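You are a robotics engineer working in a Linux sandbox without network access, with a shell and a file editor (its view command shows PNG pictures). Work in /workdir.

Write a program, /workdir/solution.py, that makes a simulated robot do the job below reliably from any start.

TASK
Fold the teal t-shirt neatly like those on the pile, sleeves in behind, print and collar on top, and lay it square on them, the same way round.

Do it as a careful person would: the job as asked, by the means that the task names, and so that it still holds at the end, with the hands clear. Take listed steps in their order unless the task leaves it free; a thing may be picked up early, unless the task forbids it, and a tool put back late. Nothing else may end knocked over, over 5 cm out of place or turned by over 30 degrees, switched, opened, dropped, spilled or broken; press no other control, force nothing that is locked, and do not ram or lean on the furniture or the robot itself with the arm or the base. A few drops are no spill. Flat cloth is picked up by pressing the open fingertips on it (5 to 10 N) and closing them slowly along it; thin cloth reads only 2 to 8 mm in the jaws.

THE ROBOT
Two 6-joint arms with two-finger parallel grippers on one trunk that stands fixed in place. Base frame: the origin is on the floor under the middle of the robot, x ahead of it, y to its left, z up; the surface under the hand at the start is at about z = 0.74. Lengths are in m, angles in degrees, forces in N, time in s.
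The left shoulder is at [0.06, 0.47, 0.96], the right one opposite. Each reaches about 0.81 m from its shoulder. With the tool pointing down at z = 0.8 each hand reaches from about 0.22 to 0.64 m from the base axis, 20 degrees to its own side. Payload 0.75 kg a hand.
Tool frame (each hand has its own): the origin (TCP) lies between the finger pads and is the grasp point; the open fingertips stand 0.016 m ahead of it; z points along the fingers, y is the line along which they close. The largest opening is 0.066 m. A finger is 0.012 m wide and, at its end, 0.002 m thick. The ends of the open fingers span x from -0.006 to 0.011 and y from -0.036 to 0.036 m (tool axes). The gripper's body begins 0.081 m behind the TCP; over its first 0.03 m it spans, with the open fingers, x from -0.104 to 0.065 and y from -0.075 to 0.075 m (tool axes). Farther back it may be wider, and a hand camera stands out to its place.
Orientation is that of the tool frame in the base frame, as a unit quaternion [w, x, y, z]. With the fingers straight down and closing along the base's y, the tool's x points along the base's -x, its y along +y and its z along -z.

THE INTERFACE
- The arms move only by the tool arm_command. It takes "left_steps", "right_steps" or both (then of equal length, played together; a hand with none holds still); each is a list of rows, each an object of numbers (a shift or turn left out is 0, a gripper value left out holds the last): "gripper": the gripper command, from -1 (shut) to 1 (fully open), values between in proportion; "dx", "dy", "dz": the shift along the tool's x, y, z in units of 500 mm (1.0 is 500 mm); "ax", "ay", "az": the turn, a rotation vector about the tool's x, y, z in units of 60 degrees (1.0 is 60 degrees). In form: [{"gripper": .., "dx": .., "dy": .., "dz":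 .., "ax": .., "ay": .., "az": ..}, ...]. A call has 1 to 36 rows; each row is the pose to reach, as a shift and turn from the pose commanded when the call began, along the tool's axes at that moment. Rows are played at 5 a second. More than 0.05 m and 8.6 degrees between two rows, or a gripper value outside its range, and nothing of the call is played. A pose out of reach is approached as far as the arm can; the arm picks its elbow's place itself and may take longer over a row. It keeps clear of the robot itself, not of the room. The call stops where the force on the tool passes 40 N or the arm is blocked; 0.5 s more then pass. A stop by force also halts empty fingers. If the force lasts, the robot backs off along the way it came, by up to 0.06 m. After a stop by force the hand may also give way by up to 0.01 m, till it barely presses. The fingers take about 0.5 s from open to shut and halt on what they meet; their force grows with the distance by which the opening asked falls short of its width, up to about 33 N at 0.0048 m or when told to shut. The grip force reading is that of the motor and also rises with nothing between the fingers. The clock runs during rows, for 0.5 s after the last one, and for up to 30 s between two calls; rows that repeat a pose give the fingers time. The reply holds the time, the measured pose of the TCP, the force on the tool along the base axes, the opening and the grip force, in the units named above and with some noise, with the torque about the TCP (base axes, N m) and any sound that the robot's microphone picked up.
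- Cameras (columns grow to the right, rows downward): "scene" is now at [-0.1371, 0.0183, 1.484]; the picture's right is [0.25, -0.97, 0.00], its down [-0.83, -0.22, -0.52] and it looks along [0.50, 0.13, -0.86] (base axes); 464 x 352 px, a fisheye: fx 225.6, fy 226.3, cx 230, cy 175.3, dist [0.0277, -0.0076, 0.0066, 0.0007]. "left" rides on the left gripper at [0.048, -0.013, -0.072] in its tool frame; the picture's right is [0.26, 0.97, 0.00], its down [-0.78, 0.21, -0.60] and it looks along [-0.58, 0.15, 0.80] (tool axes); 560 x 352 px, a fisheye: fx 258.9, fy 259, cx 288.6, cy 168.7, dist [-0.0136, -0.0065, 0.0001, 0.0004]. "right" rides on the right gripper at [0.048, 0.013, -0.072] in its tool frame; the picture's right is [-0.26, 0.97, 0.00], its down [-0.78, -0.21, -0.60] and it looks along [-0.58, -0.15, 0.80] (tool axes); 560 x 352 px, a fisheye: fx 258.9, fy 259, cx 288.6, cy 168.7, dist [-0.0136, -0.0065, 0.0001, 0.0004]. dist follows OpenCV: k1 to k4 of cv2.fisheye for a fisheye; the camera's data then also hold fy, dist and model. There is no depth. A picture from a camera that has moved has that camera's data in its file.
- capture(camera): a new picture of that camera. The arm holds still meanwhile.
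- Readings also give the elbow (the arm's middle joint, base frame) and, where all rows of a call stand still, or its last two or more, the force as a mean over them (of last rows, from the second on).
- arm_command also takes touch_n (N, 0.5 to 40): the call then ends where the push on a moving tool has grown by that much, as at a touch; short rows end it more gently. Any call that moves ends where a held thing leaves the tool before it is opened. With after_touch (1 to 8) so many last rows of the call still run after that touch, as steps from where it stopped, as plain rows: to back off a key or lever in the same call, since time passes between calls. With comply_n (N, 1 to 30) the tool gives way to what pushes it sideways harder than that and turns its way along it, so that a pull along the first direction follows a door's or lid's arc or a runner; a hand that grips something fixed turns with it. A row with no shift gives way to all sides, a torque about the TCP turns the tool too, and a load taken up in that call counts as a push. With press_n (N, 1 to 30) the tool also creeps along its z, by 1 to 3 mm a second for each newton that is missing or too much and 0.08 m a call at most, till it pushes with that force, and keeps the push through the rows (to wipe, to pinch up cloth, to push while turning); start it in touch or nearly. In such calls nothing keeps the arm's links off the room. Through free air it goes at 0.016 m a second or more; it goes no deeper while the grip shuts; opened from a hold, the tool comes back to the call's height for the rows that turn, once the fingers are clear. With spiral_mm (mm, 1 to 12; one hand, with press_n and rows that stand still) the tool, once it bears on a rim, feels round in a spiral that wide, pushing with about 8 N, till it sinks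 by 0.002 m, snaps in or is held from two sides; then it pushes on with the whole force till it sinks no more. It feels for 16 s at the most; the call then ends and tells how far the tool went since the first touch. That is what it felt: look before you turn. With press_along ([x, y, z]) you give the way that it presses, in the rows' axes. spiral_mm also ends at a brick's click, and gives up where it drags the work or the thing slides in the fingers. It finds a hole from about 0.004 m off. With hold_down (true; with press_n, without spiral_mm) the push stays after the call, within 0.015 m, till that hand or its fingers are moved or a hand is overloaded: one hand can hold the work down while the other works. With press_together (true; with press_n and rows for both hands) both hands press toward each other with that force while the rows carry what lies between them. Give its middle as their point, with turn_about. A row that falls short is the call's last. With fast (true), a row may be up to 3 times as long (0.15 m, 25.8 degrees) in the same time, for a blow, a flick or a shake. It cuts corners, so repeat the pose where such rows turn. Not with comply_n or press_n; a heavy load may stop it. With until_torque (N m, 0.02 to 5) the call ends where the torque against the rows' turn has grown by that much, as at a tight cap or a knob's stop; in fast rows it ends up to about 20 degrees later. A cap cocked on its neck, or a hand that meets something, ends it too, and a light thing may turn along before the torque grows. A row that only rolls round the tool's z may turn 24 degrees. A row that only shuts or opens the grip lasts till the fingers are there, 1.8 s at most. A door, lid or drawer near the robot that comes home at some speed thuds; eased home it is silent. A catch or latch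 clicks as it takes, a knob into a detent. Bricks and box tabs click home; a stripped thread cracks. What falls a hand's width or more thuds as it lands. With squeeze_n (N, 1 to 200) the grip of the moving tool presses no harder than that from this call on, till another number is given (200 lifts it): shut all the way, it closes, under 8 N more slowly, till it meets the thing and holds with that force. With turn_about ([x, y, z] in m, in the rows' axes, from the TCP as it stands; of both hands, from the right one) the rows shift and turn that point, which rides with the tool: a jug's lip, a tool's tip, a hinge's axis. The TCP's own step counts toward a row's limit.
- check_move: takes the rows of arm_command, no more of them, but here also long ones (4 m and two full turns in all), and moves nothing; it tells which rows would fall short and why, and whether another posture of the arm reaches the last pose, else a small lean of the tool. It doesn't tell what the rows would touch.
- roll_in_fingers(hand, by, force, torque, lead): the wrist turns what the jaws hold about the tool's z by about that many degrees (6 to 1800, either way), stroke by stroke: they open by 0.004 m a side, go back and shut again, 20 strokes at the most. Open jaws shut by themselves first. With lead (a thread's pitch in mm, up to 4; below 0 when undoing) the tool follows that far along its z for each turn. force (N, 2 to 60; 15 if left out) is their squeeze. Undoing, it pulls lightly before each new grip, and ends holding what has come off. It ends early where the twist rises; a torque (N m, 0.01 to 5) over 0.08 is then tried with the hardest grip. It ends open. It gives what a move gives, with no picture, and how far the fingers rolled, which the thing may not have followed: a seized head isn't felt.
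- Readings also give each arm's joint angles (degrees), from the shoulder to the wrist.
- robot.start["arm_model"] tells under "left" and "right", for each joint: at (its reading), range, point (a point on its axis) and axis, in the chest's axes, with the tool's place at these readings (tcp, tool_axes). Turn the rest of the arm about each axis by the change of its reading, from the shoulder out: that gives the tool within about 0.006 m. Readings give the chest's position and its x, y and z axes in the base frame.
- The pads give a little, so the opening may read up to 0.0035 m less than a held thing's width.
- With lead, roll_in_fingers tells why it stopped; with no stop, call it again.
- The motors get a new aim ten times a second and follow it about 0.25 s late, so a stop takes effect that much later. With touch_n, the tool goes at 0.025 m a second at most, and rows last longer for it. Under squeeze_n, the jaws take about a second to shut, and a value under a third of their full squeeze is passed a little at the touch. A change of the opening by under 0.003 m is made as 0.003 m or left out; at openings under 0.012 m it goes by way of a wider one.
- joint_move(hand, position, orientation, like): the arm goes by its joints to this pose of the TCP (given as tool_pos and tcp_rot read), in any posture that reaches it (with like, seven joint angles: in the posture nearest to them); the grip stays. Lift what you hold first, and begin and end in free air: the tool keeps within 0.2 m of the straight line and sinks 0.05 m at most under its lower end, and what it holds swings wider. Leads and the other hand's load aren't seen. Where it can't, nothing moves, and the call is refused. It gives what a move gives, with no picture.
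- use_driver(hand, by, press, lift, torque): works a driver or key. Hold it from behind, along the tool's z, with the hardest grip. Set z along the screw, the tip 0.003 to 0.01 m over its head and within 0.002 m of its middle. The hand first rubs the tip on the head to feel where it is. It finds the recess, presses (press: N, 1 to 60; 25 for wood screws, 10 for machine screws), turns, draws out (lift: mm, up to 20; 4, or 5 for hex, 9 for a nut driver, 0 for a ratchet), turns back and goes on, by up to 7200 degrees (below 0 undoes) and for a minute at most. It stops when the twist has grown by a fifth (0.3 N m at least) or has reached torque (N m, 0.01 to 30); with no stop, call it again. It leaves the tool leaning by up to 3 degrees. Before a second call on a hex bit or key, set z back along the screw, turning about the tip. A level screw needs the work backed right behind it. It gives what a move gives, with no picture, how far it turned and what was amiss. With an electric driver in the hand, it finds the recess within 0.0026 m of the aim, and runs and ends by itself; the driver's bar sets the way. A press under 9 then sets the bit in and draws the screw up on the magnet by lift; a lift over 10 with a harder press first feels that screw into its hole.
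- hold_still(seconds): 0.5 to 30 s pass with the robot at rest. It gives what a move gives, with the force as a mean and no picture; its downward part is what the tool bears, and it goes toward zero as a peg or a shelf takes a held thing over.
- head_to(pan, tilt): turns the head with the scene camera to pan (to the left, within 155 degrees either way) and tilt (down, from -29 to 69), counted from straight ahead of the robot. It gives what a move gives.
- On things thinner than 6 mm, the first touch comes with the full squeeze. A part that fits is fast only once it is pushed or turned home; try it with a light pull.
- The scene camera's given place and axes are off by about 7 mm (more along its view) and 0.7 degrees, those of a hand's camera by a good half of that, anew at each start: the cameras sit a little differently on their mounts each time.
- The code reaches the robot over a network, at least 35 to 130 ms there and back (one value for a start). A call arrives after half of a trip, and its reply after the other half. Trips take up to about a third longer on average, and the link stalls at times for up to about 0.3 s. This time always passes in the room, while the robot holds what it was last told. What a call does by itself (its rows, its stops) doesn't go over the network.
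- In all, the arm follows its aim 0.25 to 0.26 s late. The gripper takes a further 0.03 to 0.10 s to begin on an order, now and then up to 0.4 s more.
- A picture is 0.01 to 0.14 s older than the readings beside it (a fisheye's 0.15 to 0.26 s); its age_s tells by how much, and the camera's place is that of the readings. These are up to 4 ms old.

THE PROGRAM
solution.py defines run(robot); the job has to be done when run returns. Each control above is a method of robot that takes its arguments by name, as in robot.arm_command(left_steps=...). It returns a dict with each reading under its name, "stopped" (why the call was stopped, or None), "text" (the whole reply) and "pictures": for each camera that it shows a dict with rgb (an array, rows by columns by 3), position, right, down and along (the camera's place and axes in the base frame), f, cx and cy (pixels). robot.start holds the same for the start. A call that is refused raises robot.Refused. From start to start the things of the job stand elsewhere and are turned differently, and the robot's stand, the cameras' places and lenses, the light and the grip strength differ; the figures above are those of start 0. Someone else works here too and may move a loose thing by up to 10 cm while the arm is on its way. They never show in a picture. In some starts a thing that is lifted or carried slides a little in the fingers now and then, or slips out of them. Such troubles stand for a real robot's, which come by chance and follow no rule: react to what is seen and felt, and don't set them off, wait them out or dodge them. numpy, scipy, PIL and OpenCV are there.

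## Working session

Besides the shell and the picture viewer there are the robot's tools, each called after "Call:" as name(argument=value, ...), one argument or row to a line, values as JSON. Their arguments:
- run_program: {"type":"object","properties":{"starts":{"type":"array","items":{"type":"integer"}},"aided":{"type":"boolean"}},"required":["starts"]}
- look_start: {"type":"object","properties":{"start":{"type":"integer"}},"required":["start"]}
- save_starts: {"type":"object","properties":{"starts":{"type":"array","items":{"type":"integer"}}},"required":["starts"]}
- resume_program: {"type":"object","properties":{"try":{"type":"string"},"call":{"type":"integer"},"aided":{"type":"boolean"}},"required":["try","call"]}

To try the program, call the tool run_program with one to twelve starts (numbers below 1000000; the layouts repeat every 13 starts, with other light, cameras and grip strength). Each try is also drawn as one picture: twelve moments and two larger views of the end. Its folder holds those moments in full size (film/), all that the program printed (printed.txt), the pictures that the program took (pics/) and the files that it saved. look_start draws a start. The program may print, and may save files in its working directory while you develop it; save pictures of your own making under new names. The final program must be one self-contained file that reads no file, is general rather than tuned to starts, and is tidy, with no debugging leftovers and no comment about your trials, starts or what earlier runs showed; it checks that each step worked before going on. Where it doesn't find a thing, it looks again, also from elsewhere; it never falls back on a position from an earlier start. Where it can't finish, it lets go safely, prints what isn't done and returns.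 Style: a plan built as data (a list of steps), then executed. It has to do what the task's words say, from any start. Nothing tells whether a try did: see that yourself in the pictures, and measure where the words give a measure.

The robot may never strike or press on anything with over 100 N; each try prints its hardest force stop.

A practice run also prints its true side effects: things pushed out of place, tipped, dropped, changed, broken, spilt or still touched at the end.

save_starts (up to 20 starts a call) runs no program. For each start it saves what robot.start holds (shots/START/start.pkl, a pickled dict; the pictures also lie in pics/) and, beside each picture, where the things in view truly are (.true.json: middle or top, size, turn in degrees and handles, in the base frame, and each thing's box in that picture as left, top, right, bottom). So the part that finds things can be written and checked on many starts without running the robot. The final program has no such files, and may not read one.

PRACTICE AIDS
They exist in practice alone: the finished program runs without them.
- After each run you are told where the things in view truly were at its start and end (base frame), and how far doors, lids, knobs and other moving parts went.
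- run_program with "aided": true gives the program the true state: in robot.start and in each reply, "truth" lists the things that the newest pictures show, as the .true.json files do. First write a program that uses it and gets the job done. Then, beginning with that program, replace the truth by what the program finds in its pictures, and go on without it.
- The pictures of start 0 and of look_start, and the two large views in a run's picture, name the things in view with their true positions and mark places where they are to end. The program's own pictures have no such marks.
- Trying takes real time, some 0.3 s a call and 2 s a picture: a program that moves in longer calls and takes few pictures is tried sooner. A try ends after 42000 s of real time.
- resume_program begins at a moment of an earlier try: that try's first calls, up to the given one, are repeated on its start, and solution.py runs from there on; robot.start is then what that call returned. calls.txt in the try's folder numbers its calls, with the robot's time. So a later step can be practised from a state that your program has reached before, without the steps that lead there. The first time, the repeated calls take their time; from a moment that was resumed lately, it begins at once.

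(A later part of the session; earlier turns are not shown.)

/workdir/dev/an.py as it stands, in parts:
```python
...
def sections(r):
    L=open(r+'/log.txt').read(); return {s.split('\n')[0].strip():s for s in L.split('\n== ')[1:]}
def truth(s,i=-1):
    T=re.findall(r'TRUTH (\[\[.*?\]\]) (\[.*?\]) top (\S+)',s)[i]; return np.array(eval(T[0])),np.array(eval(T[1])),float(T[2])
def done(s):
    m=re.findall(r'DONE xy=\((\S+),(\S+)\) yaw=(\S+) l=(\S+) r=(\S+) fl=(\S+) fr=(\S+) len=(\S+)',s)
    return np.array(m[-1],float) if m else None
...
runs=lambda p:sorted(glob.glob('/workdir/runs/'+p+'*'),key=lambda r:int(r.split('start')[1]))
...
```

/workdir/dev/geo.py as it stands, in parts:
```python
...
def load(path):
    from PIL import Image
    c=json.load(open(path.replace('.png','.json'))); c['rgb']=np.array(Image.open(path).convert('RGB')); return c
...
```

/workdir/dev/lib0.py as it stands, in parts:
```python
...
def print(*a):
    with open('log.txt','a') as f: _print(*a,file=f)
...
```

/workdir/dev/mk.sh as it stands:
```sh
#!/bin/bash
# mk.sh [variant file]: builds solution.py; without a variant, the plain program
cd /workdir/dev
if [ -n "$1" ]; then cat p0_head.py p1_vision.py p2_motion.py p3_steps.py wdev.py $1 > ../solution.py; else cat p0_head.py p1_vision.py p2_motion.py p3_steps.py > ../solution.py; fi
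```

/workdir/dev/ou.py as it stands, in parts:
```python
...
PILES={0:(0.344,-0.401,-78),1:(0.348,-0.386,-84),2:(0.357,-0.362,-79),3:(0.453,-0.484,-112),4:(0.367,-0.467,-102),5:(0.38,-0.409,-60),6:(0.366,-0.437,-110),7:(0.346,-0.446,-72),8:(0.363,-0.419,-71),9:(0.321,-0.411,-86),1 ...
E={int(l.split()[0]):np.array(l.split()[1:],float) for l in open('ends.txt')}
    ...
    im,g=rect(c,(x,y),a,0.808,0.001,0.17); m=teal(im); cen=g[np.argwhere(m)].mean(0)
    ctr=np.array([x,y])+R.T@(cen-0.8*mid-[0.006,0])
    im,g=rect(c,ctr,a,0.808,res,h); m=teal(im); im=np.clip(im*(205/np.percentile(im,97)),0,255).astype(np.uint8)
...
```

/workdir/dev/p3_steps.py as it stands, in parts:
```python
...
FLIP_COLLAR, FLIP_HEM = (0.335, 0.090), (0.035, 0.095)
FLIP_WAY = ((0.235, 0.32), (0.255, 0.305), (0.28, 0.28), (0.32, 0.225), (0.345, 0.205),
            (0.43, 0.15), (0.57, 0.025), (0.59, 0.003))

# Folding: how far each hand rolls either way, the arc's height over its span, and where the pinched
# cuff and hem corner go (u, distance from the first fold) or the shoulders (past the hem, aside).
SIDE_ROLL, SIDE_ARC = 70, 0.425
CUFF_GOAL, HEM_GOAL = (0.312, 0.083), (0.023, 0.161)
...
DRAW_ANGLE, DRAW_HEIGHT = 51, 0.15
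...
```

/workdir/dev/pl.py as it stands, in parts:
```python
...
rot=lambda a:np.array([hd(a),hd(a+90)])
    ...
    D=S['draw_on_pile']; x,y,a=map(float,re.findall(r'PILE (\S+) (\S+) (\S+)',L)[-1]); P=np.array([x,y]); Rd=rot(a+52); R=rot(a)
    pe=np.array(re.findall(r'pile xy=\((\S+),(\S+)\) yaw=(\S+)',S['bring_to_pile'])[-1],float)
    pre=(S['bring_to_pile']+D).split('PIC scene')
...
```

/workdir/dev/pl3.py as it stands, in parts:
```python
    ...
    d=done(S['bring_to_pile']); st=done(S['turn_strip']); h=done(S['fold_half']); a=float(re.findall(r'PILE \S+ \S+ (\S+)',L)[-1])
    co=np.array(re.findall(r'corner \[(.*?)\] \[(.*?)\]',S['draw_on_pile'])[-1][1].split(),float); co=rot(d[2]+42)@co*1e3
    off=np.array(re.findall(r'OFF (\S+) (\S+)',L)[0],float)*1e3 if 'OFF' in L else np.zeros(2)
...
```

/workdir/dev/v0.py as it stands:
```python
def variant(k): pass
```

View /workdir/dev/t.png

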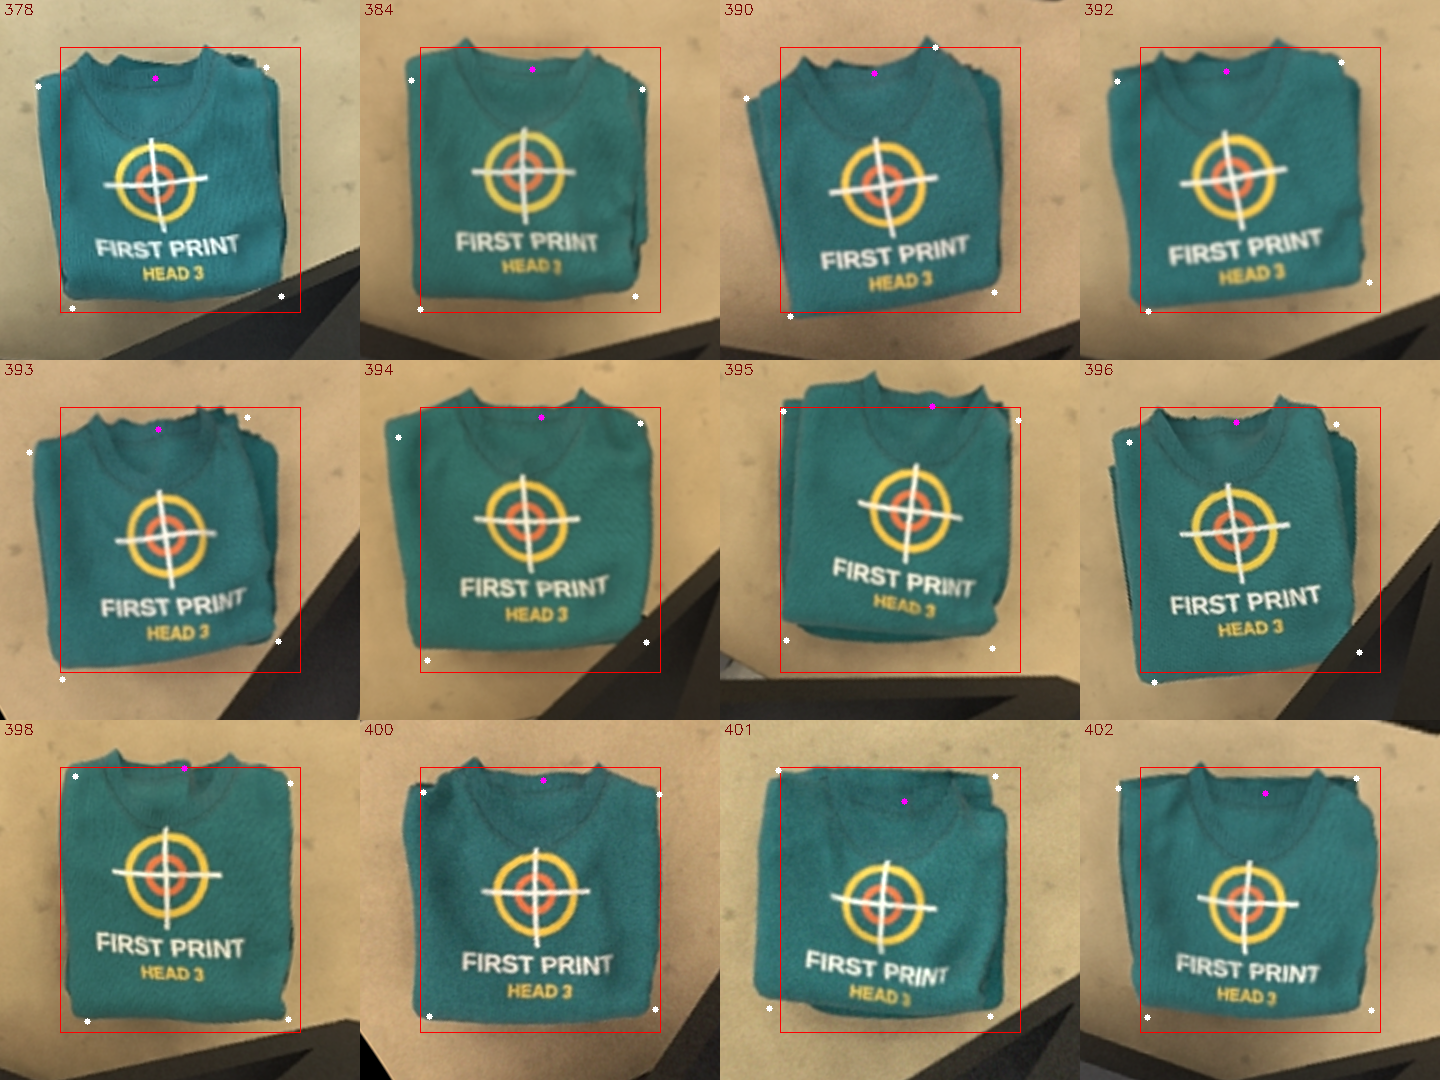

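```bash
cd /workdir/dev; cat > cal.py <<'E'
import re,sys,numpy as np
from an import *
hd=lambda a:np.array([np.cos(np.radians(a)),np.sin(np.radians(a))]); rot=lambda a:np.array([hd(a),hd(a+90)])
for p in sys.argv[1:]:
  rows=[]
  for r in runs(p):
    S=sections(r); L=open(r+'/log.txt').read()
    if 'draw_on_pile' not in S or 'DONE' not in S['draw_on_pile']: continue
    D=S['draw_on_pile']; x,y,a=map(float,re.findall(r'PILE (\S+) (\S+) (\S+)',L)[-1]); P=np.array([x,y]); R=rot(a)
    T=re.findall(r'TRUTH .*? corners (\[\[.*?\]\]) mid (\[.*?\])',D)[-1]; q=(np.array(eval(T[0]))[:,:2]-P)@R.T; m=R@(np.array(eval(T[1]))[:2]-P); n=R@(truth(D)[1][:2]-P)
    bl,br,tl,tr=[q[np.argmax(q@d)] for d in ([-1,1],[-1,-1],[1,1],[1,-1])]
    side=lambda p:np.degrees(np.arctan2(p[1],p[0]))
    rows.append([*m,*n,q[:,0].max(),q[:,0].min(),q[:,1].max(),q[:,1].min(),q[:,1].mean()-m[1],side(tl+tr-bl-br)/1e3,(side(bl+tl-br-tr)-90)/1e3])
  M=np.array(rows)*1e3; print(p,'mid neck | top bottom left right | cornermean-mid v, yaws'); print(M.mean(0).round(1)); print(M.std(0).round(1))
E
python3 cal.py 020 025 026 035; grep -n "pile_corner =\|DRAW_ANGLE, \|lacking =" old20/p3_steps.py old25/p3_steps.py old27/p3_steps.py p3_steps.py | cut -c1-150; python3 pl.py 035 | cut -c1-165; python3 - <<'E'
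import json
T=json.load(open('/workdir/shots/0/pics/000_scene.true.json'))['things']
for t in T:
    if t['name'].startswith('folded'): print(t); break
E
```

```text
020 mid neck | top bottom left right | cornermean-mid v, yaws
[ -7.9  -0.4  86.7  -1.2  85.5 -93.6  91.8 -84.6   3.1   1.2   0.5]
[3.7 5.8 4.4 9.  6.4 5.4 9.8 7.5 1.9 3.2 2.9]
025 mid neck | top bottom left right | cornermean-mid v, yaws
[ -2.5  -0.7  93.2  -0.7  93.7 -88.4  90.7 -83.1   4.3   1.9   0.8]
[ 6.8  7.4  6.2 11.4 12.5  5.8 14.1  7.4  3.1  5.   4.5]
026 mid neck | top bottom left right | cornermean-mid v, yaws
[ -0.7   1.   92.   -7.1  95.  -85.9  97.1 -88.1   3.3  -0.3  -1.4]
[ 6.3  7.4  7.8 17.8  7.4 10.6 12.   8.1  2.8  5.5  5.7]
035 mid neck | top bottom left right | cornermean-mid v, yaws
[ -8.6   4.5  85.5   5.3  89.2 -94.3  99.9 -79.2   5.1   3.9   3.3]
[ 5.9  6.6  8.  13.6  6.9  7.5 10.7  5.9  3.   4.4  4.1]
old20/p3_steps.py:56:DRAW_ANGLE, DRAW_HEIGHT = 52, 0.15
old20/p3_steps.py:214:            lacking = {hand: force + idle[hand] - arms.push(hand) for hand in poses}
old20/p3_steps.py:386:        pile_corner = pile.centre - 0.071 * pile.up - (shirt.right + 0.011) * pile.across
old20/p3_steps.py:391:        lacking = 0.028
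old20/p3_steps.py:393:            lacking = np.clip(self.print_error(self.look())[0] @ back, 0, 0.05)
old25/p3_steps.py:64:DRAW_ANGLE, DRAW_HEIGHT = 52, 0.15
old25/p3_steps.py:246:            lacking = {hand: force + idle[hand] - arms.push(hand) for hand in poses}
old25/p3_steps.py:435:        pile_corner = pile.centre - 0.071 * pile.up - (shirt.right + 0.014) * pile.across
old25/p3_steps.py:440:        lacking = 0.028
old25/p3_steps.py:442:            lacking = np.clip(self.print_error(self.look())[0] @ back, 0, 0.05)
old27/p3_steps.py:65:DRAW_ANGLE, DRAW_HEIGHT = 51, 0.15
old27/p3_steps.py:247:            lacking = {hand: force + idle[hand] - arms.push(hand) for hand in poses}
old27/p3_steps.py:439:        pile_corner = pile.centre - 0.071 * pile.up - (shirt.right + 0.014) * pile.across
old27/p3_steps.py:444:        lacking = 0.028
old27/p3_steps.py:446:            lacking = np.clip(self.print_error(self.look())[0] @ back, 0, 0.05)
p3_steps.py:69:DRAW_ANGLE, DRAW_HEIGHT = 51, 0.15
p3_steps.py:251:            lacking = {hand: force + idle[hand] - arms.push(hand) for hand in poses}
p3_steps.py:446:        pile_corner = pile.centre - 0.075 * pile.up - (shirt.right + 0.010) * pile.across
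p3_steps.py:451:        lacking = 0.028
p3_steps.py:454:            lacking = (lacking + seen) / 2
       n        w pile_lat  pile_al pile_yaw     yaw0   m0_lat    b_lat     len0     ang0    e_lat     len1     ang1     yaw1      lat       al    p_lat    p_yaw
     378        7       14       -5        0        6        1       -5       85       57       12       90       55        5       17       -3       18        7
     384        8       11       -5        0       13      -11      -37       85       70        5       84       60        0       16       -5        9        4
     390        7       12       -3        0        4        4        3       85       53        9       86       58       12       18        1       13        5
     392        8        4      -10        1        8       -5      -17       93       60        0       97       60        7       13       -0       12       11
     393        8        9       -9        1       10        1       -8       82       58        9       90       57        9       17        4        5       10
     394        7        9       -0        0        7       -7      -13       74       56        1       81       52        4        1        1       -4        5
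     395        4        6       -8        0        8      -11      -24       95       59        2       88       48       -3       -5       -1      -10       -7
     396        8        8       -8       -0        7        3        2       85       53       10       88       56        6       17       -2        1        6
     398        8        1       -7        2        5       -8      -14       85       56       -3       85       54        0       -0       -9       -8       -1
     400        7        9      -12        0        7       -0       -7       89       56        4       91       51        1        2       -7        0        3
     401        7        6      -10       -0        9      -12      -29       80       65        5       83       55       -2        9        4       14       -3
     402        8       11       -9        1        7      -10      -17       86       57        3       88       55        4        8       -4        7        2
   393.6      7.4      8.3     -7.2      0.5      7.5     -4.5    -13.8     85.2     58.3      4.7     87.5     55.2      3.6      9.6     -1.8      4.9      3.3
     6.7      1.0      3.5      3.2      0.5      2.2      5.9     11.5      5.3      4.6      4.3      4.2      3.5      4.2      7.9      3.9      8.5      4.9
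   -0.52     0.58     0.52     0.05    -0.25     0.20     0.57     0.27    -0.16     0.05     0.75     0.23     0.86     0.68     1.00     0.35     0.80     0.71 lat
   -0.31     0.48     0.37     0.28     0.02    -0.29     0.77     0.71    -0.16    -0.52     0.49     0.31     0.59     1.00     0.68     0.38     0.42     0.79 yaw
   -0.05    -0.07     0.18     0.10    -0.42     0.21     0.13     0.03    -0.31     0.09     0.35    -0.03     0.22     0.38     0.35     1.00     0.39     0.21 al
   -0.38     0.73     0.19     0.06     0.11     0.29     0.27     0.01    -0.12     0.23     0.32     0.21     1.00     0.59     0.86     0.22     0.72     0.69 ang
{'name': 'folded teal t-shirt', 'centre': [0.344, -0.401, 0.791], 'size': [0.18, 0.199, 0.02], 'yaw': -78.0, 'tilt': 0, 'foot_top_z': [0.781, 0.801], 'box': [339, 168, 385, 214]}
```

```bash
cd /workdir/dev; cat > pl4.py <<'E'
import sys,io,contextlib,itertools
with contextlib.redirect_stdout(io.StringIO()): exec(open('pl.py').read())
F=[];B=[]
for row in rows:
    r=[r for p in sys.argv[1:] for r in runs(p) if r.endswith('start%d'%row['n'])][0]; S=sections(r); D=S['draw_on_pile']
    d=done(S['bring_to_pile']); pe=np.array(re.findall(r'pile xy=\((\S+),(\S+)\) yaw=(\S+)',S['bring_to_pile'])[-1],float); Rd=rot(pe[2]+51)
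    if D.count('change ')>1: continue
    c=np.array(re.findall(r'corner \[(.*?)\] \[(.*?)\]',D)[-1][0].split(),float); co=np.array(re.findall(r'corner \[(.*?)\] \[(.*?)\]',D)[-1][1].split(),float)
    F.append(dict(m=(Rd@(d[:2]-pe[:2]))[1]*1e3,dist=(Rd@(d[:2]-pe[:2]))[0]*1e3,c=(Rd@(c-pe[:2]))[1]*1e3,yaw=d[2]-pe[2],w=d[3]*2e3,ln=d[7]*1e3,co_in=(Rd@co)[0]*1e3,co_lat=(Rd@co)[1]*1e3,bite=row['w'],pile=pe[2],px=pe[0]*1e3,py=pe[1]*1e3,
      T_m=row['m0_lat'],T_b=row['b_lat'],T_yaw0=row['yaw0'],T_len=row['len0'],T_ang=row['ang0']-row['yaw0'],T_e=row['e_lat'],T_pile=row['pile_lat'],Y=row['yaw1'],L=row['lat'],PY=row['p_yaw'])); B.append(r.split('/')[-1][:3])
K=list(F[0]); X=np.array([list(f.values()) for f in F]); B=np.array(B); print(len(X)); print(' '*4,*[k.rjust(6) for k in K]); print('mean',*[f'{v:6.1f}' for v in X.mean(0)])
for b in set(B): X[B==b]-=X[B==b].mean(0)
print('sd  ',*[f'{v:6.1f}' for v in X.std(0)])
for k in ('Y','L','PY'): print(k.ljust(4),*[f'{np.corrcoef(x,X[:,K.index(k)])[0,1]:6.2f}' for x in X.T])
for t in ('Y','L'):
  y=X[:,K.index(t)]
  for pool in (K[:12],K[:-3]):
    res=[]
    for n in (1,2,3):
      for cs in itertools.combinations(pool,n):
        A=X[:,[K.index(c) for c in cs]]; w=np.linalg.lstsq(A,y,rcond=None)[0]; H=np.diag(A@np.linalg.pinv(A)); res.append((np.sqrt(np.mean(((y-A@w)/(1-H))**2)).round(2),cs,w.round(2).tolist()))
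    for n in (1,2,3): print(t,y.std().round(2),*min(r for r in res if len(r[1])==n))
E
python3 pl4.py 020 025 026 035
```

```text
38
          m   dist      c    yaw      w     ln  co_in co_lat   bite   pile     px     py    T_m    T_b T_yaw0  T_len  T_ang    T_e T_pile      Y      L     PY
mean  -11.2  325.0  -22.2    8.1  166.1  170.1   11.1   -8.0    6.4    7.2  365.6 -413.9   -2.2  -15.9    6.9   83.2   54.6   -1.4    6.8    1.2    3.6    1.5
sd      7.6    4.8   10.3    2.6    5.7    6.1    4.4    5.0    1.4   15.9   52.9   50.0    8.3   11.0    2.8    7.7    3.6    4.6    4.2    4.6    7.2    5.4
Y      0.42  -0.10   0.23   0.34   0.09   0.23  -0.13   0.15  -0.08  -0.15  -0.13   0.13   0.44   0.38   0.32   0.39  -0.52   0.10   0.12   1.00   0.53   0.59
L      0.38  -0.34   0.07   0.22   0.09  -0.05   0.05  -0.15  -0.08  -0.09  -0.03   0.10   0.37   0.18   0.19   0.19   0.01   0.67   0.57   0.53   1.00   0.48
PY     0.32  -0.12   0.20   0.28   0.17  -0.05  -0.04   0.32   0.33  -0.20  -0.28   0.40   0.30   0.33   0.10   0.21  -0.35   0.20   0.18   0.59   0.48   1.00
Y 4.61 4.31 ('m',) [0.25]
Y 4.61 3.99 ('m', 'ln') [0.32, 0.3]
Y 4.61 3.99 ('m', 'ln', 'py') [0.35, 0.27, 0.02]
Y 4.61 4.03 ('T_ang',) [-0.67]
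Y 4.61 3.67 ('T_m', 'T_ang') [0.22, -0.63]
Y 4.61 3.21 ('T_m', 'T_b', 'T_ang') [0.58, -0.38, -1.19]
L 7.17 6.86 ('m',) [0.36]
L 7.17 6.69 ('m', 'dist') [0.3, -0.4]
L 7.17 6.37 ('m', 'co_lat', 'py') [0.55, -0.55, 0.05]
L 7.17 5.52 ('T_e',) [1.04]
L 7.17 5.43 ('T_yaw0', 'T_e') [0.47, 1.03]
L 7.17 5.22 ('co_lat', 'T_m', 'T_e') [-0.4, 0.28, 0.89]
```

```bash
cd /workdir/dev; for s in 393 396; do grep "^==\|^DONE\|^change\|^pleat\|^fit" ../runs/035_start$s/log.txt | grep -v "len=0.180 \[" | cut -c1-100 | awk '/^==/{printf "\n%s ",$2} /^change/{printf "ch=%s ",$2} /^fit/{printf "[%s %s] ",$2,$3} /^pleat/{printf "%s ",$0}'; echo; done
```

```text
expect_flat_shirt [xy=(0.464,-0.035) yaw=-1.9] [xy=(0.460,-0.035) yaw=-2.1] 
turn_shirt ch=0.0 [xy=(0.468,0.030) yaw=89.0] [xy=(0.469,0.022) yaw=88.7] 
smooth_out pleat [0.0029 0.1   ] [xy=(0.467,0.021) yaw=89.6] pleat [0.0038 0.1   ] 
flip_over ch=0.0 [xy=(0.512,0.032) yaw=86.9] 
fold_side ch=0.0 [xy=(0.502,0.027) yaw=87.9] 
turn_strip ch=1e-05 [xy=(0.427,0.002) yaw=175.9] 
fold_half ch=0.0 [xy=(0.540,-0.001) yaw=-9.0] 
bring_to_pile ch=0.0 [xy=(0.724,-0.316) yaw=-14.2] 
draw_on_pile ch=0.0 [xy=(0.738,-0.321) yaw=-13.2] ch=0.0 [xy=(0.726,-0.326) yaw=-12.5] ch=0.0 

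expect_flat_shirt [xy=(0.414,-0.056) yaw=-2.3] [xy=(0.412,-0.056) yaw=-2.6] 
turn_shirt ch=4e-05 [xy=(0.464,0.034) yaw=92.1] [xy=(0.475,0.025) yaw=92.4] 
smooth_out pleat [ 0.0022 -0.1   ] [xy=(0.468,0.025) yaw=92.3] pleat [0.0038 0.1   ] 
flip_over ch=0.0 [xy=(0.528,0.026) yaw=87.8] 
fold_side ch=0.0 [xy=(0.516,0.022) yaw=86.7] 
turn_strip ch=3e-05 [xy=(0.440,-0.001) yaw=180.8] 
fold_half ch=0.0 [xy=(0.565,0.007) yaw=-4.6] 
bring_to_pile ch=0.0 [xy=(0.635,-0.268) yaw=-12.8] 
draw_on_pile ch=0.0 [xy=(0.627,-0.275) yaw=-12.5] ch=0.0 
```

```bash
cd /workdir/dev; python3 - <<'E'
p=open('p3_steps.py').read()
p=p.replace("(shirt.right + 0.010) * pile.across","(shirt.right + 0.017) * pile.across")
p=p.replace("DRAW_ANGLE, DRAW_HEIGHT = 51, 0.15","DRAW_ANGLE, DRAW_HEIGHT = 50, 0.15")
old=p[p.index("FLIP_WAY = "):p.index("\n\n# Folding")]
p=p.replace(old,"""FLIP_WAY = ((0.235, 0.342), (0.25, 0.33), (0.262, 0.30), (0.28, 0.28), (0.32, 0.225), (0.345, 0.205),
            (0.43, 0.15), (0.57, 0.025), (0.59, 0.003))""")
open('p3_steps.py','w').write(p)
E
awk 'length>110{print FILENAME": "FNR}' p0_head.py p1_vision.py p2_motion.py p3_steps.py; ./mk.sh v0.py; python3 mock2.py 0 1 2 3 4 5 6 7 8 10 11 12 | sort -u | cut -c1-170 | grep -v ' 6[89]\., ' | head; ./mk.sh; mkdir -p old36; cp p?_*.py old36/; sed -i 's/cen-0.8\*mid-\[0.006,0\]/cen-0.8*mid-[0.006,0.006]/' ou.py; diff old34/p3_steps.py p3_steps.py; ls /workdir/shots | tr '\n' ' '
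```

```text
0 time 125; 1 time 119; 2 time 117; 3 time 118; 4 time 116; 5 time 122; 6 time 117; 7 time 119; 8 time 117; 10 time 116; 11 time 118; 12 time 117; 
58c58
< FLIP_WAY = ((0.235, 0.32), (0.255, 0.305), (0.28, 0.28), (0.32, 0.225), (0.345, 0.205),
---
> FLIP_WAY = ((0.235, 0.342), (0.25, 0.33), (0.262, 0.30), (0.28, 0.28), (0.32, 0.225), (0.345, 0.205),
69c69
< DRAW_ANGLE, DRAW_HEIGHT = 51, 0.15
---
> DRAW_ANGLE, DRAW_HEIGHT = 50, 0.15
420c420
<         travel = -(SHOULDER_U - shirt.bottom + past_hem) * shirt.up - aside * shirt.across
---
>         fold = shirt.at((SHOULDER_U + shirt.bottom - past_hem) / 2, 0)
422a423
>             travel = 2 * ((fold - pose.place) @ shirt.up) * shirt.up - aside * shirt.across
445c446
<         pile_corner = pile.centre - 0.075 * pile.up - (shirt.right + 0.014) * pile.across
---
>         pile_corner = pile.centre - 0.075 * pile.up - (shirt.right + 0.017) * pile.across
0 1 10 11 12 13 14 15 16 166 17 179 18 19 192 2 205 218 231 244 257 270 283 296 3 309 4 5 6 7 8 9 
```

```bash
cd /workdir/dev; ./mk.sh v0.py; python3 mock2.py 9 | cut -c1-170 | grep -v ' 6[89]\., '; ./mk.sh; grep -c "Spy\|truth" ../solution.py
```

```text
9 time 123; 
0
```

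Call:
run_program(
  starts=[403,404,405,406,407,408,409,410,412,413,414,415],
)

```text
start 403: the program ran to its end; ended at 128 s after 75 calls; force stops 0; side effects: none; picture: runs/036_start403/film.png
truly, at the start (base frame, m): teal t-shirt middle [0.423, 0.035, 0.742], its own corners (two of the hem, then the upper outer ends) [[0.192, 0.142, 0.742], [0.252, -0.153, 0.742], [0.567, -0.171, 0.743], [0.476, 0.281, 0.743]], the middle of its top edge [0.599, 0.071, 0.742], 100% lying open; folded teal t-shirt middle [0.344, -0.401, 0.791], turned -78.0 degrees; folded teal t-shirt middle [0.343, -0.392, 0.77], turned -76.0 degrees; folded teal t-shirt middle [0.34, -0.399, 0.75], turned -79.0 degrees
truly, at the end (base frame, m): teal t-shirt middle [0.332, -0.399, 0.814], its own corners (two of the hem, then the upper outer ends) [[0.414, -0.337, 0.807], [0.393, -0.431, 0.813], [0.316, -0.407, 0.805], [0.373, -0.433, 0.825]], the middle of its top edge [0.424, -0.376, 0.809], 27% lying open; folded teal t-shirt middle [0.344, -0.401, 0.791], turned -78.0 degrees; folded teal t-shirt middle [0.343, -0.392, 0.77], turned -76.0 degrees; folded teal t-shirt middle [0.34, -0.399, 0.75], turned -79.0 degrees
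The shirt lies folded on the pile.

start 404: the program ran to its end; ended at 131 s after 78 calls; force stops 0; side effects: none; picture: runs/036_start404/film.png
truly, at the start (base frame, m): teal t-shirt middle [0.453, 0.061, 0.742], its own corners (two of the hem, then the upper outer ends) [[0.244, 0.206, 0.742], [0.252, -0.095, 0.742], [0.56, -0.166, 0.743], [0.547, 0.294, 0.743]], the middle of its top edge [0.633, 0.066, 0.742], 100% lying open; folded teal t-shirt middle [0.348, -0.386, 0.791], turned -84.0 degrees; folded teal t-shirt middle [0.348, -0.378, 0.77], turned -83.0 degrees; folded teal t-shirt middle [0.343, -0.385, 0.75], turned -86.0 degrees
truly, at the end (base frame, m): teal t-shirt middle [0.336, -0.389, 0.814], its own corners (two of the hem, then the upper outer ends) [[0.423, -0.331, 0.807], [0.418, -0.402, 0.813], [0.299, -0.4, 0.812], [0.365, -0.434, 0.827]], the middle of its top edge [0.433, -0.376, 0.805], 27% lying open; folded teal t-shirt middle [0.348, -0.386, 0.791], turned -84.0 degrees; folded teal t-shirt middle [0.348, -0.378, 0.77], turned -83.0 degrees; folded teal t-shirt middle [0.343, -0.385, 0.75], turned -86.0 degrees
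The shirt lies folded on the pile.

start 405: the program ran to its end; ended at 128 s after 73 calls; force stops 0; side effects: none; picture: runs/036_start405/film.png
truly, at the start (base frame, m): teal t-shirt middle [0.423, 0.016, 0.742], its own corners (two of the hem, then the upper outer ends) [[0.241, 0.195, 0.742], [0.198, -0.103, 0.742], [0.49, -0.226, 0.743], [0.556, 0.23, 0.743]], the middle of its top edge [0.601, -0.01, 0.742], 100% lying open; folded teal t-shirt middle [0.357, -0.362, 0.791], turned -79.0 degrees; folded teal t-shirt middle [0.357, -0.353, 0.77], turned -77.0 degrees; folded teal t-shirt middle [0.353, -0.361, 0.75], turned -80.0 degrees
truly, at the end (base frame, m): teal t-shirt middle [0.364, -0.372, 0.812], its own corners (two of the hem, then the upper outer ends) [[0.45, -0.341, 0.809], [0.463, -0.414, 0.817], [0.365, -0.376, 0.805], [0.404, -0.376, 0.814]], the middle of its top edge [0.451, -0.361, 0.81], 29% lying open; folded teal t-shirt middle [0.357, -0.362, 0.791], turned -79.0 degrees; folded teal t-shirt middle [0.357, -0.353, 0.77], turned -77.0 degrees; folded teal t-shirt middle [0.353, -0.361, 0.75], turned -80.0 degrees
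The shirt lies folded on the pile.

start 406: the program ran to its end; ended at 147 s after 78 calls; force stops 0; side effects: none; picture: runs/036_start406/film.png
truly, at the start (base frame, m): teal t-shirt middle [0.474, -0.041, 0.742], its own corners (two of the hem, then the upper outer ends) [[0.275, 0.117, 0.742], [0.263, -0.184, 0.742], [0.566, -0.275, 0.743], [0.583, 0.185, 0.743]], the middle of its top edge [0.654, -0.048, 0.742], 100% lying open; folded teal t-shirt middle [0.453, -0.484, 0.791], turned -112.0 degrees; folded teal t-shirt middle [0.453, -0.48, 0.77], turned -111.0 degrees; folded teal t-shirt middle [0.445, -0.484, 0.75], turned -114.0 degrees
truly, at the end (base frame, m): teal t-shirt middle [0.442, -0.487, 0.813], its own corners (two of the hem, then the upper outer ends) [[0.544, -0.479, 0.807], [0.493, -0.546, 0.821], [0.426, -0.488, 0.809], [0.453, -0.533, 0.819]], the middle of its top edge [0.529, -0.519, 0.809], 28% lying open; folded teal t-shirt middle [0.453, -0.484, 0.791], turned -112.0 degrees; folded teal t-shirt middle [0.453, -0.48, 0.77], turned -111.0 degrees; folded teal t-shirt middle [0.445, -0.484, 0.75], turned -114.0 degrees
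The shirt lies folded on the pile.

start 407: the program ran to its end; ended at 131 s after 76 calls; force stops 0; side effects: none; picture: runs/036_start407/film.png
truly, at the start (base frame, m): teal t-shirt middle [0.495, -0.087, 0.742], its own corners (two of the hem, then the upper outer ends) [[0.26, 0.01, 0.742], [0.332, -0.282, 0.742], [0.648, -0.286, 0.743], [0.538, 0.161, 0.743]], the middle of its top edge [0.67, -0.044, 0.742], 100% lying open; folded teal t-shirt middle [0.367, -0.467, 0.791], turned -102.0 degrees; folded teal t-shirt middle [0.367, -0.462, 0.77], turned -101.0 degrees; folded teal t-shirt middle [0.36, -0.467, 0.75], turned -104.0 degrees
truly, at the end (base frame, m): teal t-shirt middle [0.367, -0.479, 0.813], its own corners (two of the hem, then the upper outer ends) [[0.458, -0.485, 0.808], [0.445, -0.536, 0.818], [0.36, -0.466, 0.805], [0.397, -0.526, 0.819]], the middle of its top edge [0.447, -0.509, 0.817], 27% lying open; folded teal t-shirt middle [0.367, -0.467, 0.791], turned -102.0 degrees; folded teal t-shirt middle [0.367, -0.462, 0.77], turned -101.0 degrees; folded teal t-shirt middle [0.36, -0.467, 0.75], turned -104.0 degrees
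The shirt lies folded on the pile.

start 408: the program ran to its end; ended at 127 s after 72 calls; force stops 0; side effects: none; picture: runs/036_start408/film.png
truly, at the start (base frame, m): teal t-shirt middle [0.484, 0.015, 0.742], its own corners (two of the hem, then the upper outer ends) [[0.344, 0.227, 0.742], [0.24, -0.056, 0.743], [0.5, -0.235, 0.743], [0.658, 0.197, 0.743]], the middle of its top edge [0.654, -0.047, 0.742], 100% lying open; folded teal t-shirt middle [0.38, -0.409, 0.791], turned -60.0 degrees; folded teal t-shirt middle [0.376, -0.408, 0.77], turned -59.0 degrees; folded teal t-shirt middle [0.375, -0.414, 0.75], turned -61.0 degrees
truly, at the end (base frame, m): teal t-shirt middle [0.379, -0.411, 0.813], its own corners (two of the hem, then the upper outer ends) [[0.427, -0.324, 0.809], [0.462, -0.4, 0.817], [0.36, -0.426, 0.812], [0.411, -0.419, 0.819]], the middle of its top edge [0.463, -0.368, 0.808], 29% lying open; folded teal t-shirt middle [0.38, -0.409, 0.791], turned -60.0 degrees; folded teal t-shirt middle [0.376, -0.408, 0.77], turned -59.0 degrees; folded teal t-shirt middle [0.375, -0.414, 0.75], turned -61.0 degrees
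The shirt lies folded on the pile.

start 409: the program ran to its end; ended at 138 s after 73 calls; force stops 0; side effects: none; picture: runs/036_start409/film.png
truly, at the start (base frame, m): teal t-shirt middle [0.426, -0.061, 0.742], its own corners (two of the hem, then the upper outer ends) [[0.225, 0.095, 0.742], [0.216, -0.206, 0.742], [0.52, -0.294, 0.743], [0.534, 0.166, 0.743]], the middle of its top edge [0.606, -0.067, 0.742], 100% lying open; folded teal t-shirt middle [0.365, -0.437, 0.791], turned -110.0 degrees; folded teal t-shirt middle [0.365, -0.433, 0.77], turned -109.0 degrees; folded teal t-shirt middle [0.357, -0.437, 0.75], turned -111.0 degrees
truly, at the end (base frame, m): teal t-shirt middle [0.348, -0.423, 0.813], its own corners (two of the hem, then the upper outer ends) [[0.435, -0.404, 0.809], [0.413, -0.464, 0.813], [0.337, -0.427, 0.811], [0.374, -0.481, 0.816]], the middle of its top edge [0.452, -0.435, 0.803], 28% lying open; folded teal t-shirt middle [0.365, -0.437, 0.791], turned -110.0 degrees; folded teal t-shirt middle [0.365, -0.433, 0.77], turned -109.0 degrees; folded teal t-shirt middle [0.357, -0.437, 0.75], turned -111.0 degrees
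The shirt lies folded on the pile.

start 410: the program ran to its end; ended at 131 s after 73 calls; force stops 0; side effects: none; picture: runs/036_start410/film.png
truly, at the start (base frame, m): teal t-shirt middle [0.441, -0.047, 0.742], its own corners (two of the hem, then the upper outer ends) [[0.215, 0.069, 0.742], [0.262, -0.228, 0.742], [0.577, -0.259, 0.743], [0.504, 0.196, 0.743]], the middle of its top edge [0.619, -0.019, 0.742], 100% lying open; folded teal t-shirt middle [0.346, -0.446, 0.791], turned -72.0 degrees; folded teal t-shirt middle [0.344, -0.437, 0.77], turned -71.0 degrees; folded teal t-shirt middle [0.341, -0.445, 0.75], turned -73.0 degrees
truly, at the end (base frame, m): teal t-shirt middle [0.35, -0.448, 0.814], its own corners (two of the hem, then the upper outer ends) [[0.423, -0.393, 0.808], [0.434, -0.443, 0.812], [0.342, -0.431, 0.806], [0.393, -0.471, 0.821]], the middle of its top edge [0.434, -0.422, 0.807], 27% lying open; folded teal t-shirt middle [0.346, -0.446, 0.791], turned -72.0 degrees; folded teal t-shirt middle [0.344, -0.437, 0.77], turned -71.0 degrees; folded teal t-shirt middle [0.341, -0.445, 0.75], turned -73.0 degrees
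The shirt lies folded on the pile.

start 412: the program ran to its end; ended at 129 s after 73 calls; force stops 0; side effects: none; picture: runs/036_start412/film.png
truly, at the start (base frame, m): teal t-shirt middle [0.433, -0.075, 0.742], its own corners (two of the hem, then the upper outer ends) [[0.212, 0.051, 0.742], [0.246, -0.249, 0.742], [0.56, -0.292, 0.743], [0.507, 0.165, 0.743]], the middle of its top edge [0.612, -0.055, 0.742], 100% lying open; folded teal t-shirt middle [0.321, -0.411, 0.791], turned -86.0 degrees; folded teal t-shirt middle [0.321, -0.403, 0.77], turned -84.0 degrees; folded teal t-shirt middle [0.317, -0.411, 0.75], turned -87.0 degrees
truly, at the end (base frame, m): teal t-shirt middle [0.317, -0.415, 0.813], its own corners (two of the hem, then the upper outer ends) [[0.404, -0.36, 0.809], [0.401, -0.439, 0.812], [0.298, -0.411, 0.806], [0.351, -0.44, 0.823]], the middle of its top edge [0.407, -0.424, 0.808], 28% lying open; folded teal t-shirt middle [0.321, -0.411, 0.791], turned -86.0 degrees; folded teal t-shirt middle [0.321, -0.403, 0.77], turned -84.0 degrees; folded teal t-shirt middle [0.317, -0.411, 0.75], turned -87.0 degrees
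The shirt lies folded on the pile.

start 413: the program ran to its end; ended at 135 s after 75 calls; force stops 0; side effects: none; picture: runs/036_start413/film.png
truly, at the start (base frame, m): teal t-shirt middle [0.428, 0.04, 0.742], its own corners (two of the hem, then the upper outer ends) [[0.189, 0.127, 0.742], [0.275, -0.162, 0.742], [0.591, -0.152, 0.743], [0.46, 0.29, 0.743]], the middle of its top edge [0.601, 0.092, 0.742], 100% lying open; folded teal t-shirt middle [0.351, -0.337, 0.791], turned -114.0 degrees; folded teal t-shirt middle [0.35, -0.333, 0.77], turned -113.0 degrees; folded teal t-shirt middle [0.342, -0.337, 0.75], turned -116.0 degrees
truly, at the end (base frame, m): teal t-shirt middle [0.34, -0.344, 0.813], its own corners (two of the hem, then the upper outer ends) [[0.432, -0.345, 0.808], [0.402, -0.396, 0.81], [0.317, -0.337, 0.806], [0.358, -0.387, 0.821]], the middle of its top edge [0.434, -0.377, 0.807], 28% lying open; folded teal t-shirt middle [0.351, -0.337, 0.791], turned -114.0 degrees; folded teal t-shirt middle [0.35, -0.333, 0.77], turned -113.0 degrees; folded teal t-shirt middle [0.342, -0.337, 0.75], turned -116.0 degrees
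The shirt lies folded on the pile.

start 414: the program ran to its end; ended at 130 s after 70 calls; force stops 0; side effects: none; picture: runs/036_start414/film.png
truly, at the start (base frame, m): teal t-shirt middle [0.502, -0.089, 0.742], its own corners (two of the hem, then the upper outer ends) [[0.292, 0.056, 0.742], [0.301, -0.245, 0.742], [0.61, -0.316, 0.743], [0.596, 0.144, 0.743]], the middle of its top edge [0.682, -0.084, 0.742], 100% lying open; folded teal t-shirt middle [0.517, -0.494, 0.791], turned -90.0 degrees; folded teal t-shirt middle [0.518, -0.489, 0.77], turned -89.0 degrees; folded teal t-shirt middle [0.513, -0.496, 0.75], turned -92.0 degrees
truly, at the end (base frame, m): teal t-shirt middle [0.508, -0.499, 0.813], its own corners (two of the hem, then the upper outer ends) [[0.601, -0.467, 0.809], [0.586, -0.529, 0.818], [0.504, -0.492, 0.806], [0.535, -0.538, 0.816]], the middle of its top edge [0.594, -0.501, 0.806], 28% lying open; folded teal t-shirt middle [0.517, -0.494, 0.791], turned -90.0 degrees; folded teal t-shirt middle [0.518, -0.489, 0.77], turned -89.0 degrees; folded teal t-shirt middle [0.513, -0.496, 0.75], turned -92.0 degrees
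The shirt lies folded on the pile.

start 415: the program ran to its end; ended at 131 s after 76 calls; force stops 0; side effects: none; picture: runs/036_start415/film.png
truly, at the start (base frame, m): teal t-shirt middle [0.401, 0.07, 0.742], its own corners (two of the hem, then the upper outer ends) [[0.198, 0.224, 0.742], [0.194, -0.077, 0.742], [0.498, -0.162, 0.743], [0.505, 0.298, 0.743]], the middle of its top edge [0.581, 0.067, 0.742], 100% lying open; folded teal t-shirt middle [0.337, -0.327, 0.791], turned -72.0 degrees; folded teal t-shirt middle [0.335, -0.318, 0.77], turned -71.0 degrees; folded teal t-shirt middle [0.332, -0.326, 0.75], turned -73.0 degrees
truly, at the end (base frame, m): teal t-shirt middle [0.339, -0.335, 0.814], its own corners (two of the hem, then the upper outer ends) [[0.404, -0.274, 0.806], [0.395, -0.364, 0.814], [0.332, -0.347, 0.806], [0.389, -0.326, 0.813]], the middle of its top edge [0.433, -0.309, 0.802], 29% lying open; folded teal t-shirt middle [0.337, -0.327, 0.791], turned -72.0 degrees; folded teal t-shirt middle [0.335, -0.318, 0.77], turned -71.0 degrees; folded teal t-shirt middle [0.332, -0.326, 0.75], turned -73.0 degrees
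The shirt lies folded on the pile.
```

```bash
cd /workdir/dev && cat >> ends.txt <<'E'
403 0.332 -0.399 0.424 -0.376
404 0.336 -0.389 0.433 -0.376
405 0.364 -0.372 0.451 -0.361
406 0.442 -0.487 0.529 -0.519
407 0.367 -0.479 0.447 -0.509
408 0.379 -0.411 0.463 -0.368
409 0.348 -0.423 0.452 -0.435
410 0.35 -0.448 0.434 -0.422
412 0.317 -0.415 0.407 -0.424
413 0.34 -0.344 0.434 -0.377
414 0.508 -0.499 0.594 -0.501
415 0.339 -0.335 0.433 -0.309
E
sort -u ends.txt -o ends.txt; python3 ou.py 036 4
```

```text
403 mid [-11   4] neck [83  8] edges out by: top,bottom,left,right [-2  3 23 -1] box [187 196]
404 mid [-12  -2] neck [86  1] edges out by: top,bottom,left,right [-2  3  9 -1] box [178 202]
405 mid [  5 -11] neck [ 92 -17] edges out by: top,bottom,left,right [ 12 -11   7  15] box [201 202]
406 mid [-9 -7] neck [84 -4] edges out by: top,bottom,left,right [-7 -5 -1  0] box [174 191]
407 mid [  2 -12] neck [ 87 -24] edges out by: top,bottom,left,right [  8 -10  -6   7] box [182 198]
408 mid [-2 -1] neck [92 -6] edges out by: top,bottom,left,right [ 4 -9 10  0] box [188 196]
409 mid [-22   7] neck [80 31] edges out by: top,bottom,left,right [-1 27 24 -5] box [193 203]
410 mid [ 3 -3] neck [91 -4] edges out by: top,bottom,left,right [  7 -15  -2  -4] box [174 192]
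412 mid [-4 -4] neck [ 85 -19] edges out by: top,bottom,left,right [ -1 -11   4  -2] box [182 188]
413 mid [ -7 -11] neck [92 -3] edges out by: top,bottom,left,right [ 2  1  3 11] box [183 200]
414 mid [-9 -5] neck [77 -7] edges out by: top,bottom,left,right [-1 -5  5 -1] box [181 192]
415 mid [-1 -8] neck [ 97 -13] edges out by: top,bottom,left,right [11 -2 14 13] box [207 209]
```

View /workdir/dev/t.png

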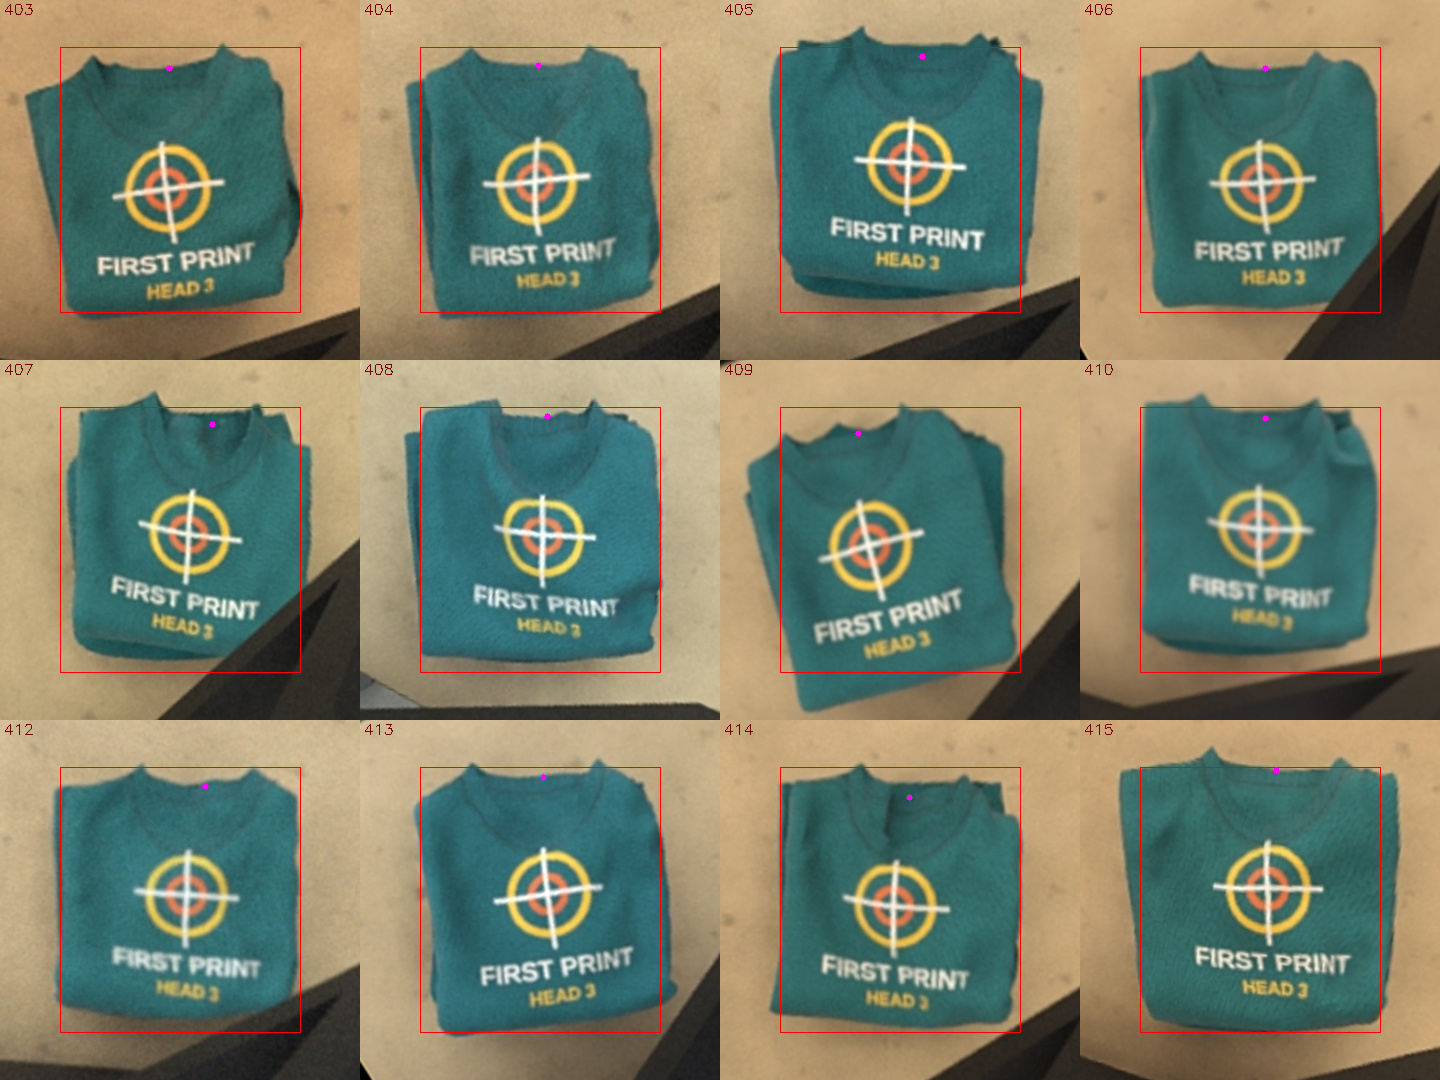

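```bash
cd /workdir/dev; cat > ly.py <<'E'
import re,sys,numpy as np
from an import *
src=open('ou.py').read(); exec(src[src.index('PILES='):src.index('cols=')])
hd=lambda a:np.array([np.cos(np.radians(a)),np.sin(np.radians(a))]); rot=lambda a:np.array([hd(a),hd(a+90)])
D={}
for p in sys.argv[1:]:
  rows={}
  for r in runs(p):
    s=int(r.split('start')[1]); x,y,a=PILES[s%13]; a+=90; P=np.array([x,y])
    if glob.glob(r+'/log.txt'):
      S=sections(r)
      if 'draw_on_pile' not in S or 'DONE' not in S['draw_on_pile']: continue
      T=S['draw_on_pile']; m=np.array(eval(re.findall(r'mid (\[.*?\])',T)[-1]))[:2]; n=truth(T)[1][:2]
    elif s in E: m,n=E[s][:2],E[s][2:]
    else: continue
    e=rot(a+52)@(m-P)*1e3; d=rot(a)@(n-m); rows[s]=np.array([e[1],e[0],np.degrees(np.arctan2(d[1],d[0]))])
  mu=np.mean(list(rows.values()),0); print(p,len(rows),mu.round(1))
  for s,v in rows.items(): D.setdefault(s%13,[]).append(v-mu)
res=[]
for k in sorted(D):
  M=np.array(D[k]); res+=list(M-M.mean(0)); print(k,PILES[k],'lat',np.round(M[:,0]).astype(int),'ang',np.round(M[:,2]).astype(int),M.mean(0).round(1))
print(np.vstack(list(D.values())).std(0),np.std(res,0))
E
python3 ly.py 019 020 025 026 027 034 035 036
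```

```text
019 12 [ 4.3 -8.4 -1.7]
020 11 [ 6.  -5.2 -0.5]
025 12 [ 1.6 -2.1 -0. ]
026 12 [ 1.2  0.3 -5.1]
027 12 [ 0.3 -0.9  0.6]
034 12 [ 2.4 -7.7  2.6]
035 12 [ 9.6 -1.9  0.4]
036 12 [ 1.7 -6.8 -0.5]
0 (0.344, -0.401, -78) lat [11  2 -1  8 -6 -2  9 10] ang [ 7  2  4  9  9 -4  4  3] [ 3.9 -0.3  4.2]
1 (0.348, -0.386, -84) lat [-4 -2  9 21 -1 -2  8  7] ang [12  5 -1 13 -5 -4  6  2] [ 4.4 -1.1  3.3]
2 (0.357, -0.362, -79) lat [  5  -5   2  -8  -4 -18   4 -12] ang [  6 -10   7   1  -2  -6  10  -3] [-4.5  0.2  0.4]
3 (0.453, -0.484, -112) lat [-9  6 -3  0  5  2  8  1] ang [ -8  -4  -4 -13  -8   0   1   2] [ 1.3  2.  -4.2]
4 (0.367, -0.467, -102) lat [  1  -3   8  -3  -2  -4  -9 -11] ang [  5  -1  -4 -16  -6   2  -1  -8] [-2.9 -0.  -3.6]
5 (0.38, -0.409, -60) lat [ -9  -7   4  -6  -7  -2 -15  -1] ang [-11  -5  -3   2   0  -5 -12  -2] [-5.4  3.  -4.4]
6 (0.366, -0.437, -110) lat [-10   4   0  -6  16  13   8  20] ang [-10   0   2   0  10   9   5  14] [ 5.6 -1.6  3.7]
7 (0.346, -0.446, -72) lat [ -9   7  -1 -12  -7  12   7  -6] ang [-4  4 -5 -5 10 12 -1  0] [-1.  -2.9  1.3]
8 (0.363, -0.419, -71) lat [  3  -6  -6   1 -10] ang [ 3  2 15  5  2] [-3.5 -4.3  5.4]
9 (0.321, -0.411, -86) lat [-15   1  -1] ang [-6  0 -9] [-5.1 -0.1 -5.2]
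10 (0.351, -0.337, -114) lat [ 6  2  1 -1 -4 -7 -3] ang [-10   5   2   4   3   0   5] [-0.9  0.3  1.2]
11 (0.517, -0.494, -90) lat [13  2 -2 -1 -2  4  0  2] ang [  3   6  -2  -2  -9 -13  -9  -1] [ 2.   2.4 -3.3]
12 (0.337, -0.327, -72) lat [ 3  1 -3 10  9  0 -2 -6] ang [ 7  1  8 -6 -3  1 -4 -2] [1.5 0.8 0.1]
[7.39295985 4.83857105 6.50353189] [6.46768336 4.44310269 5.56209019]
```

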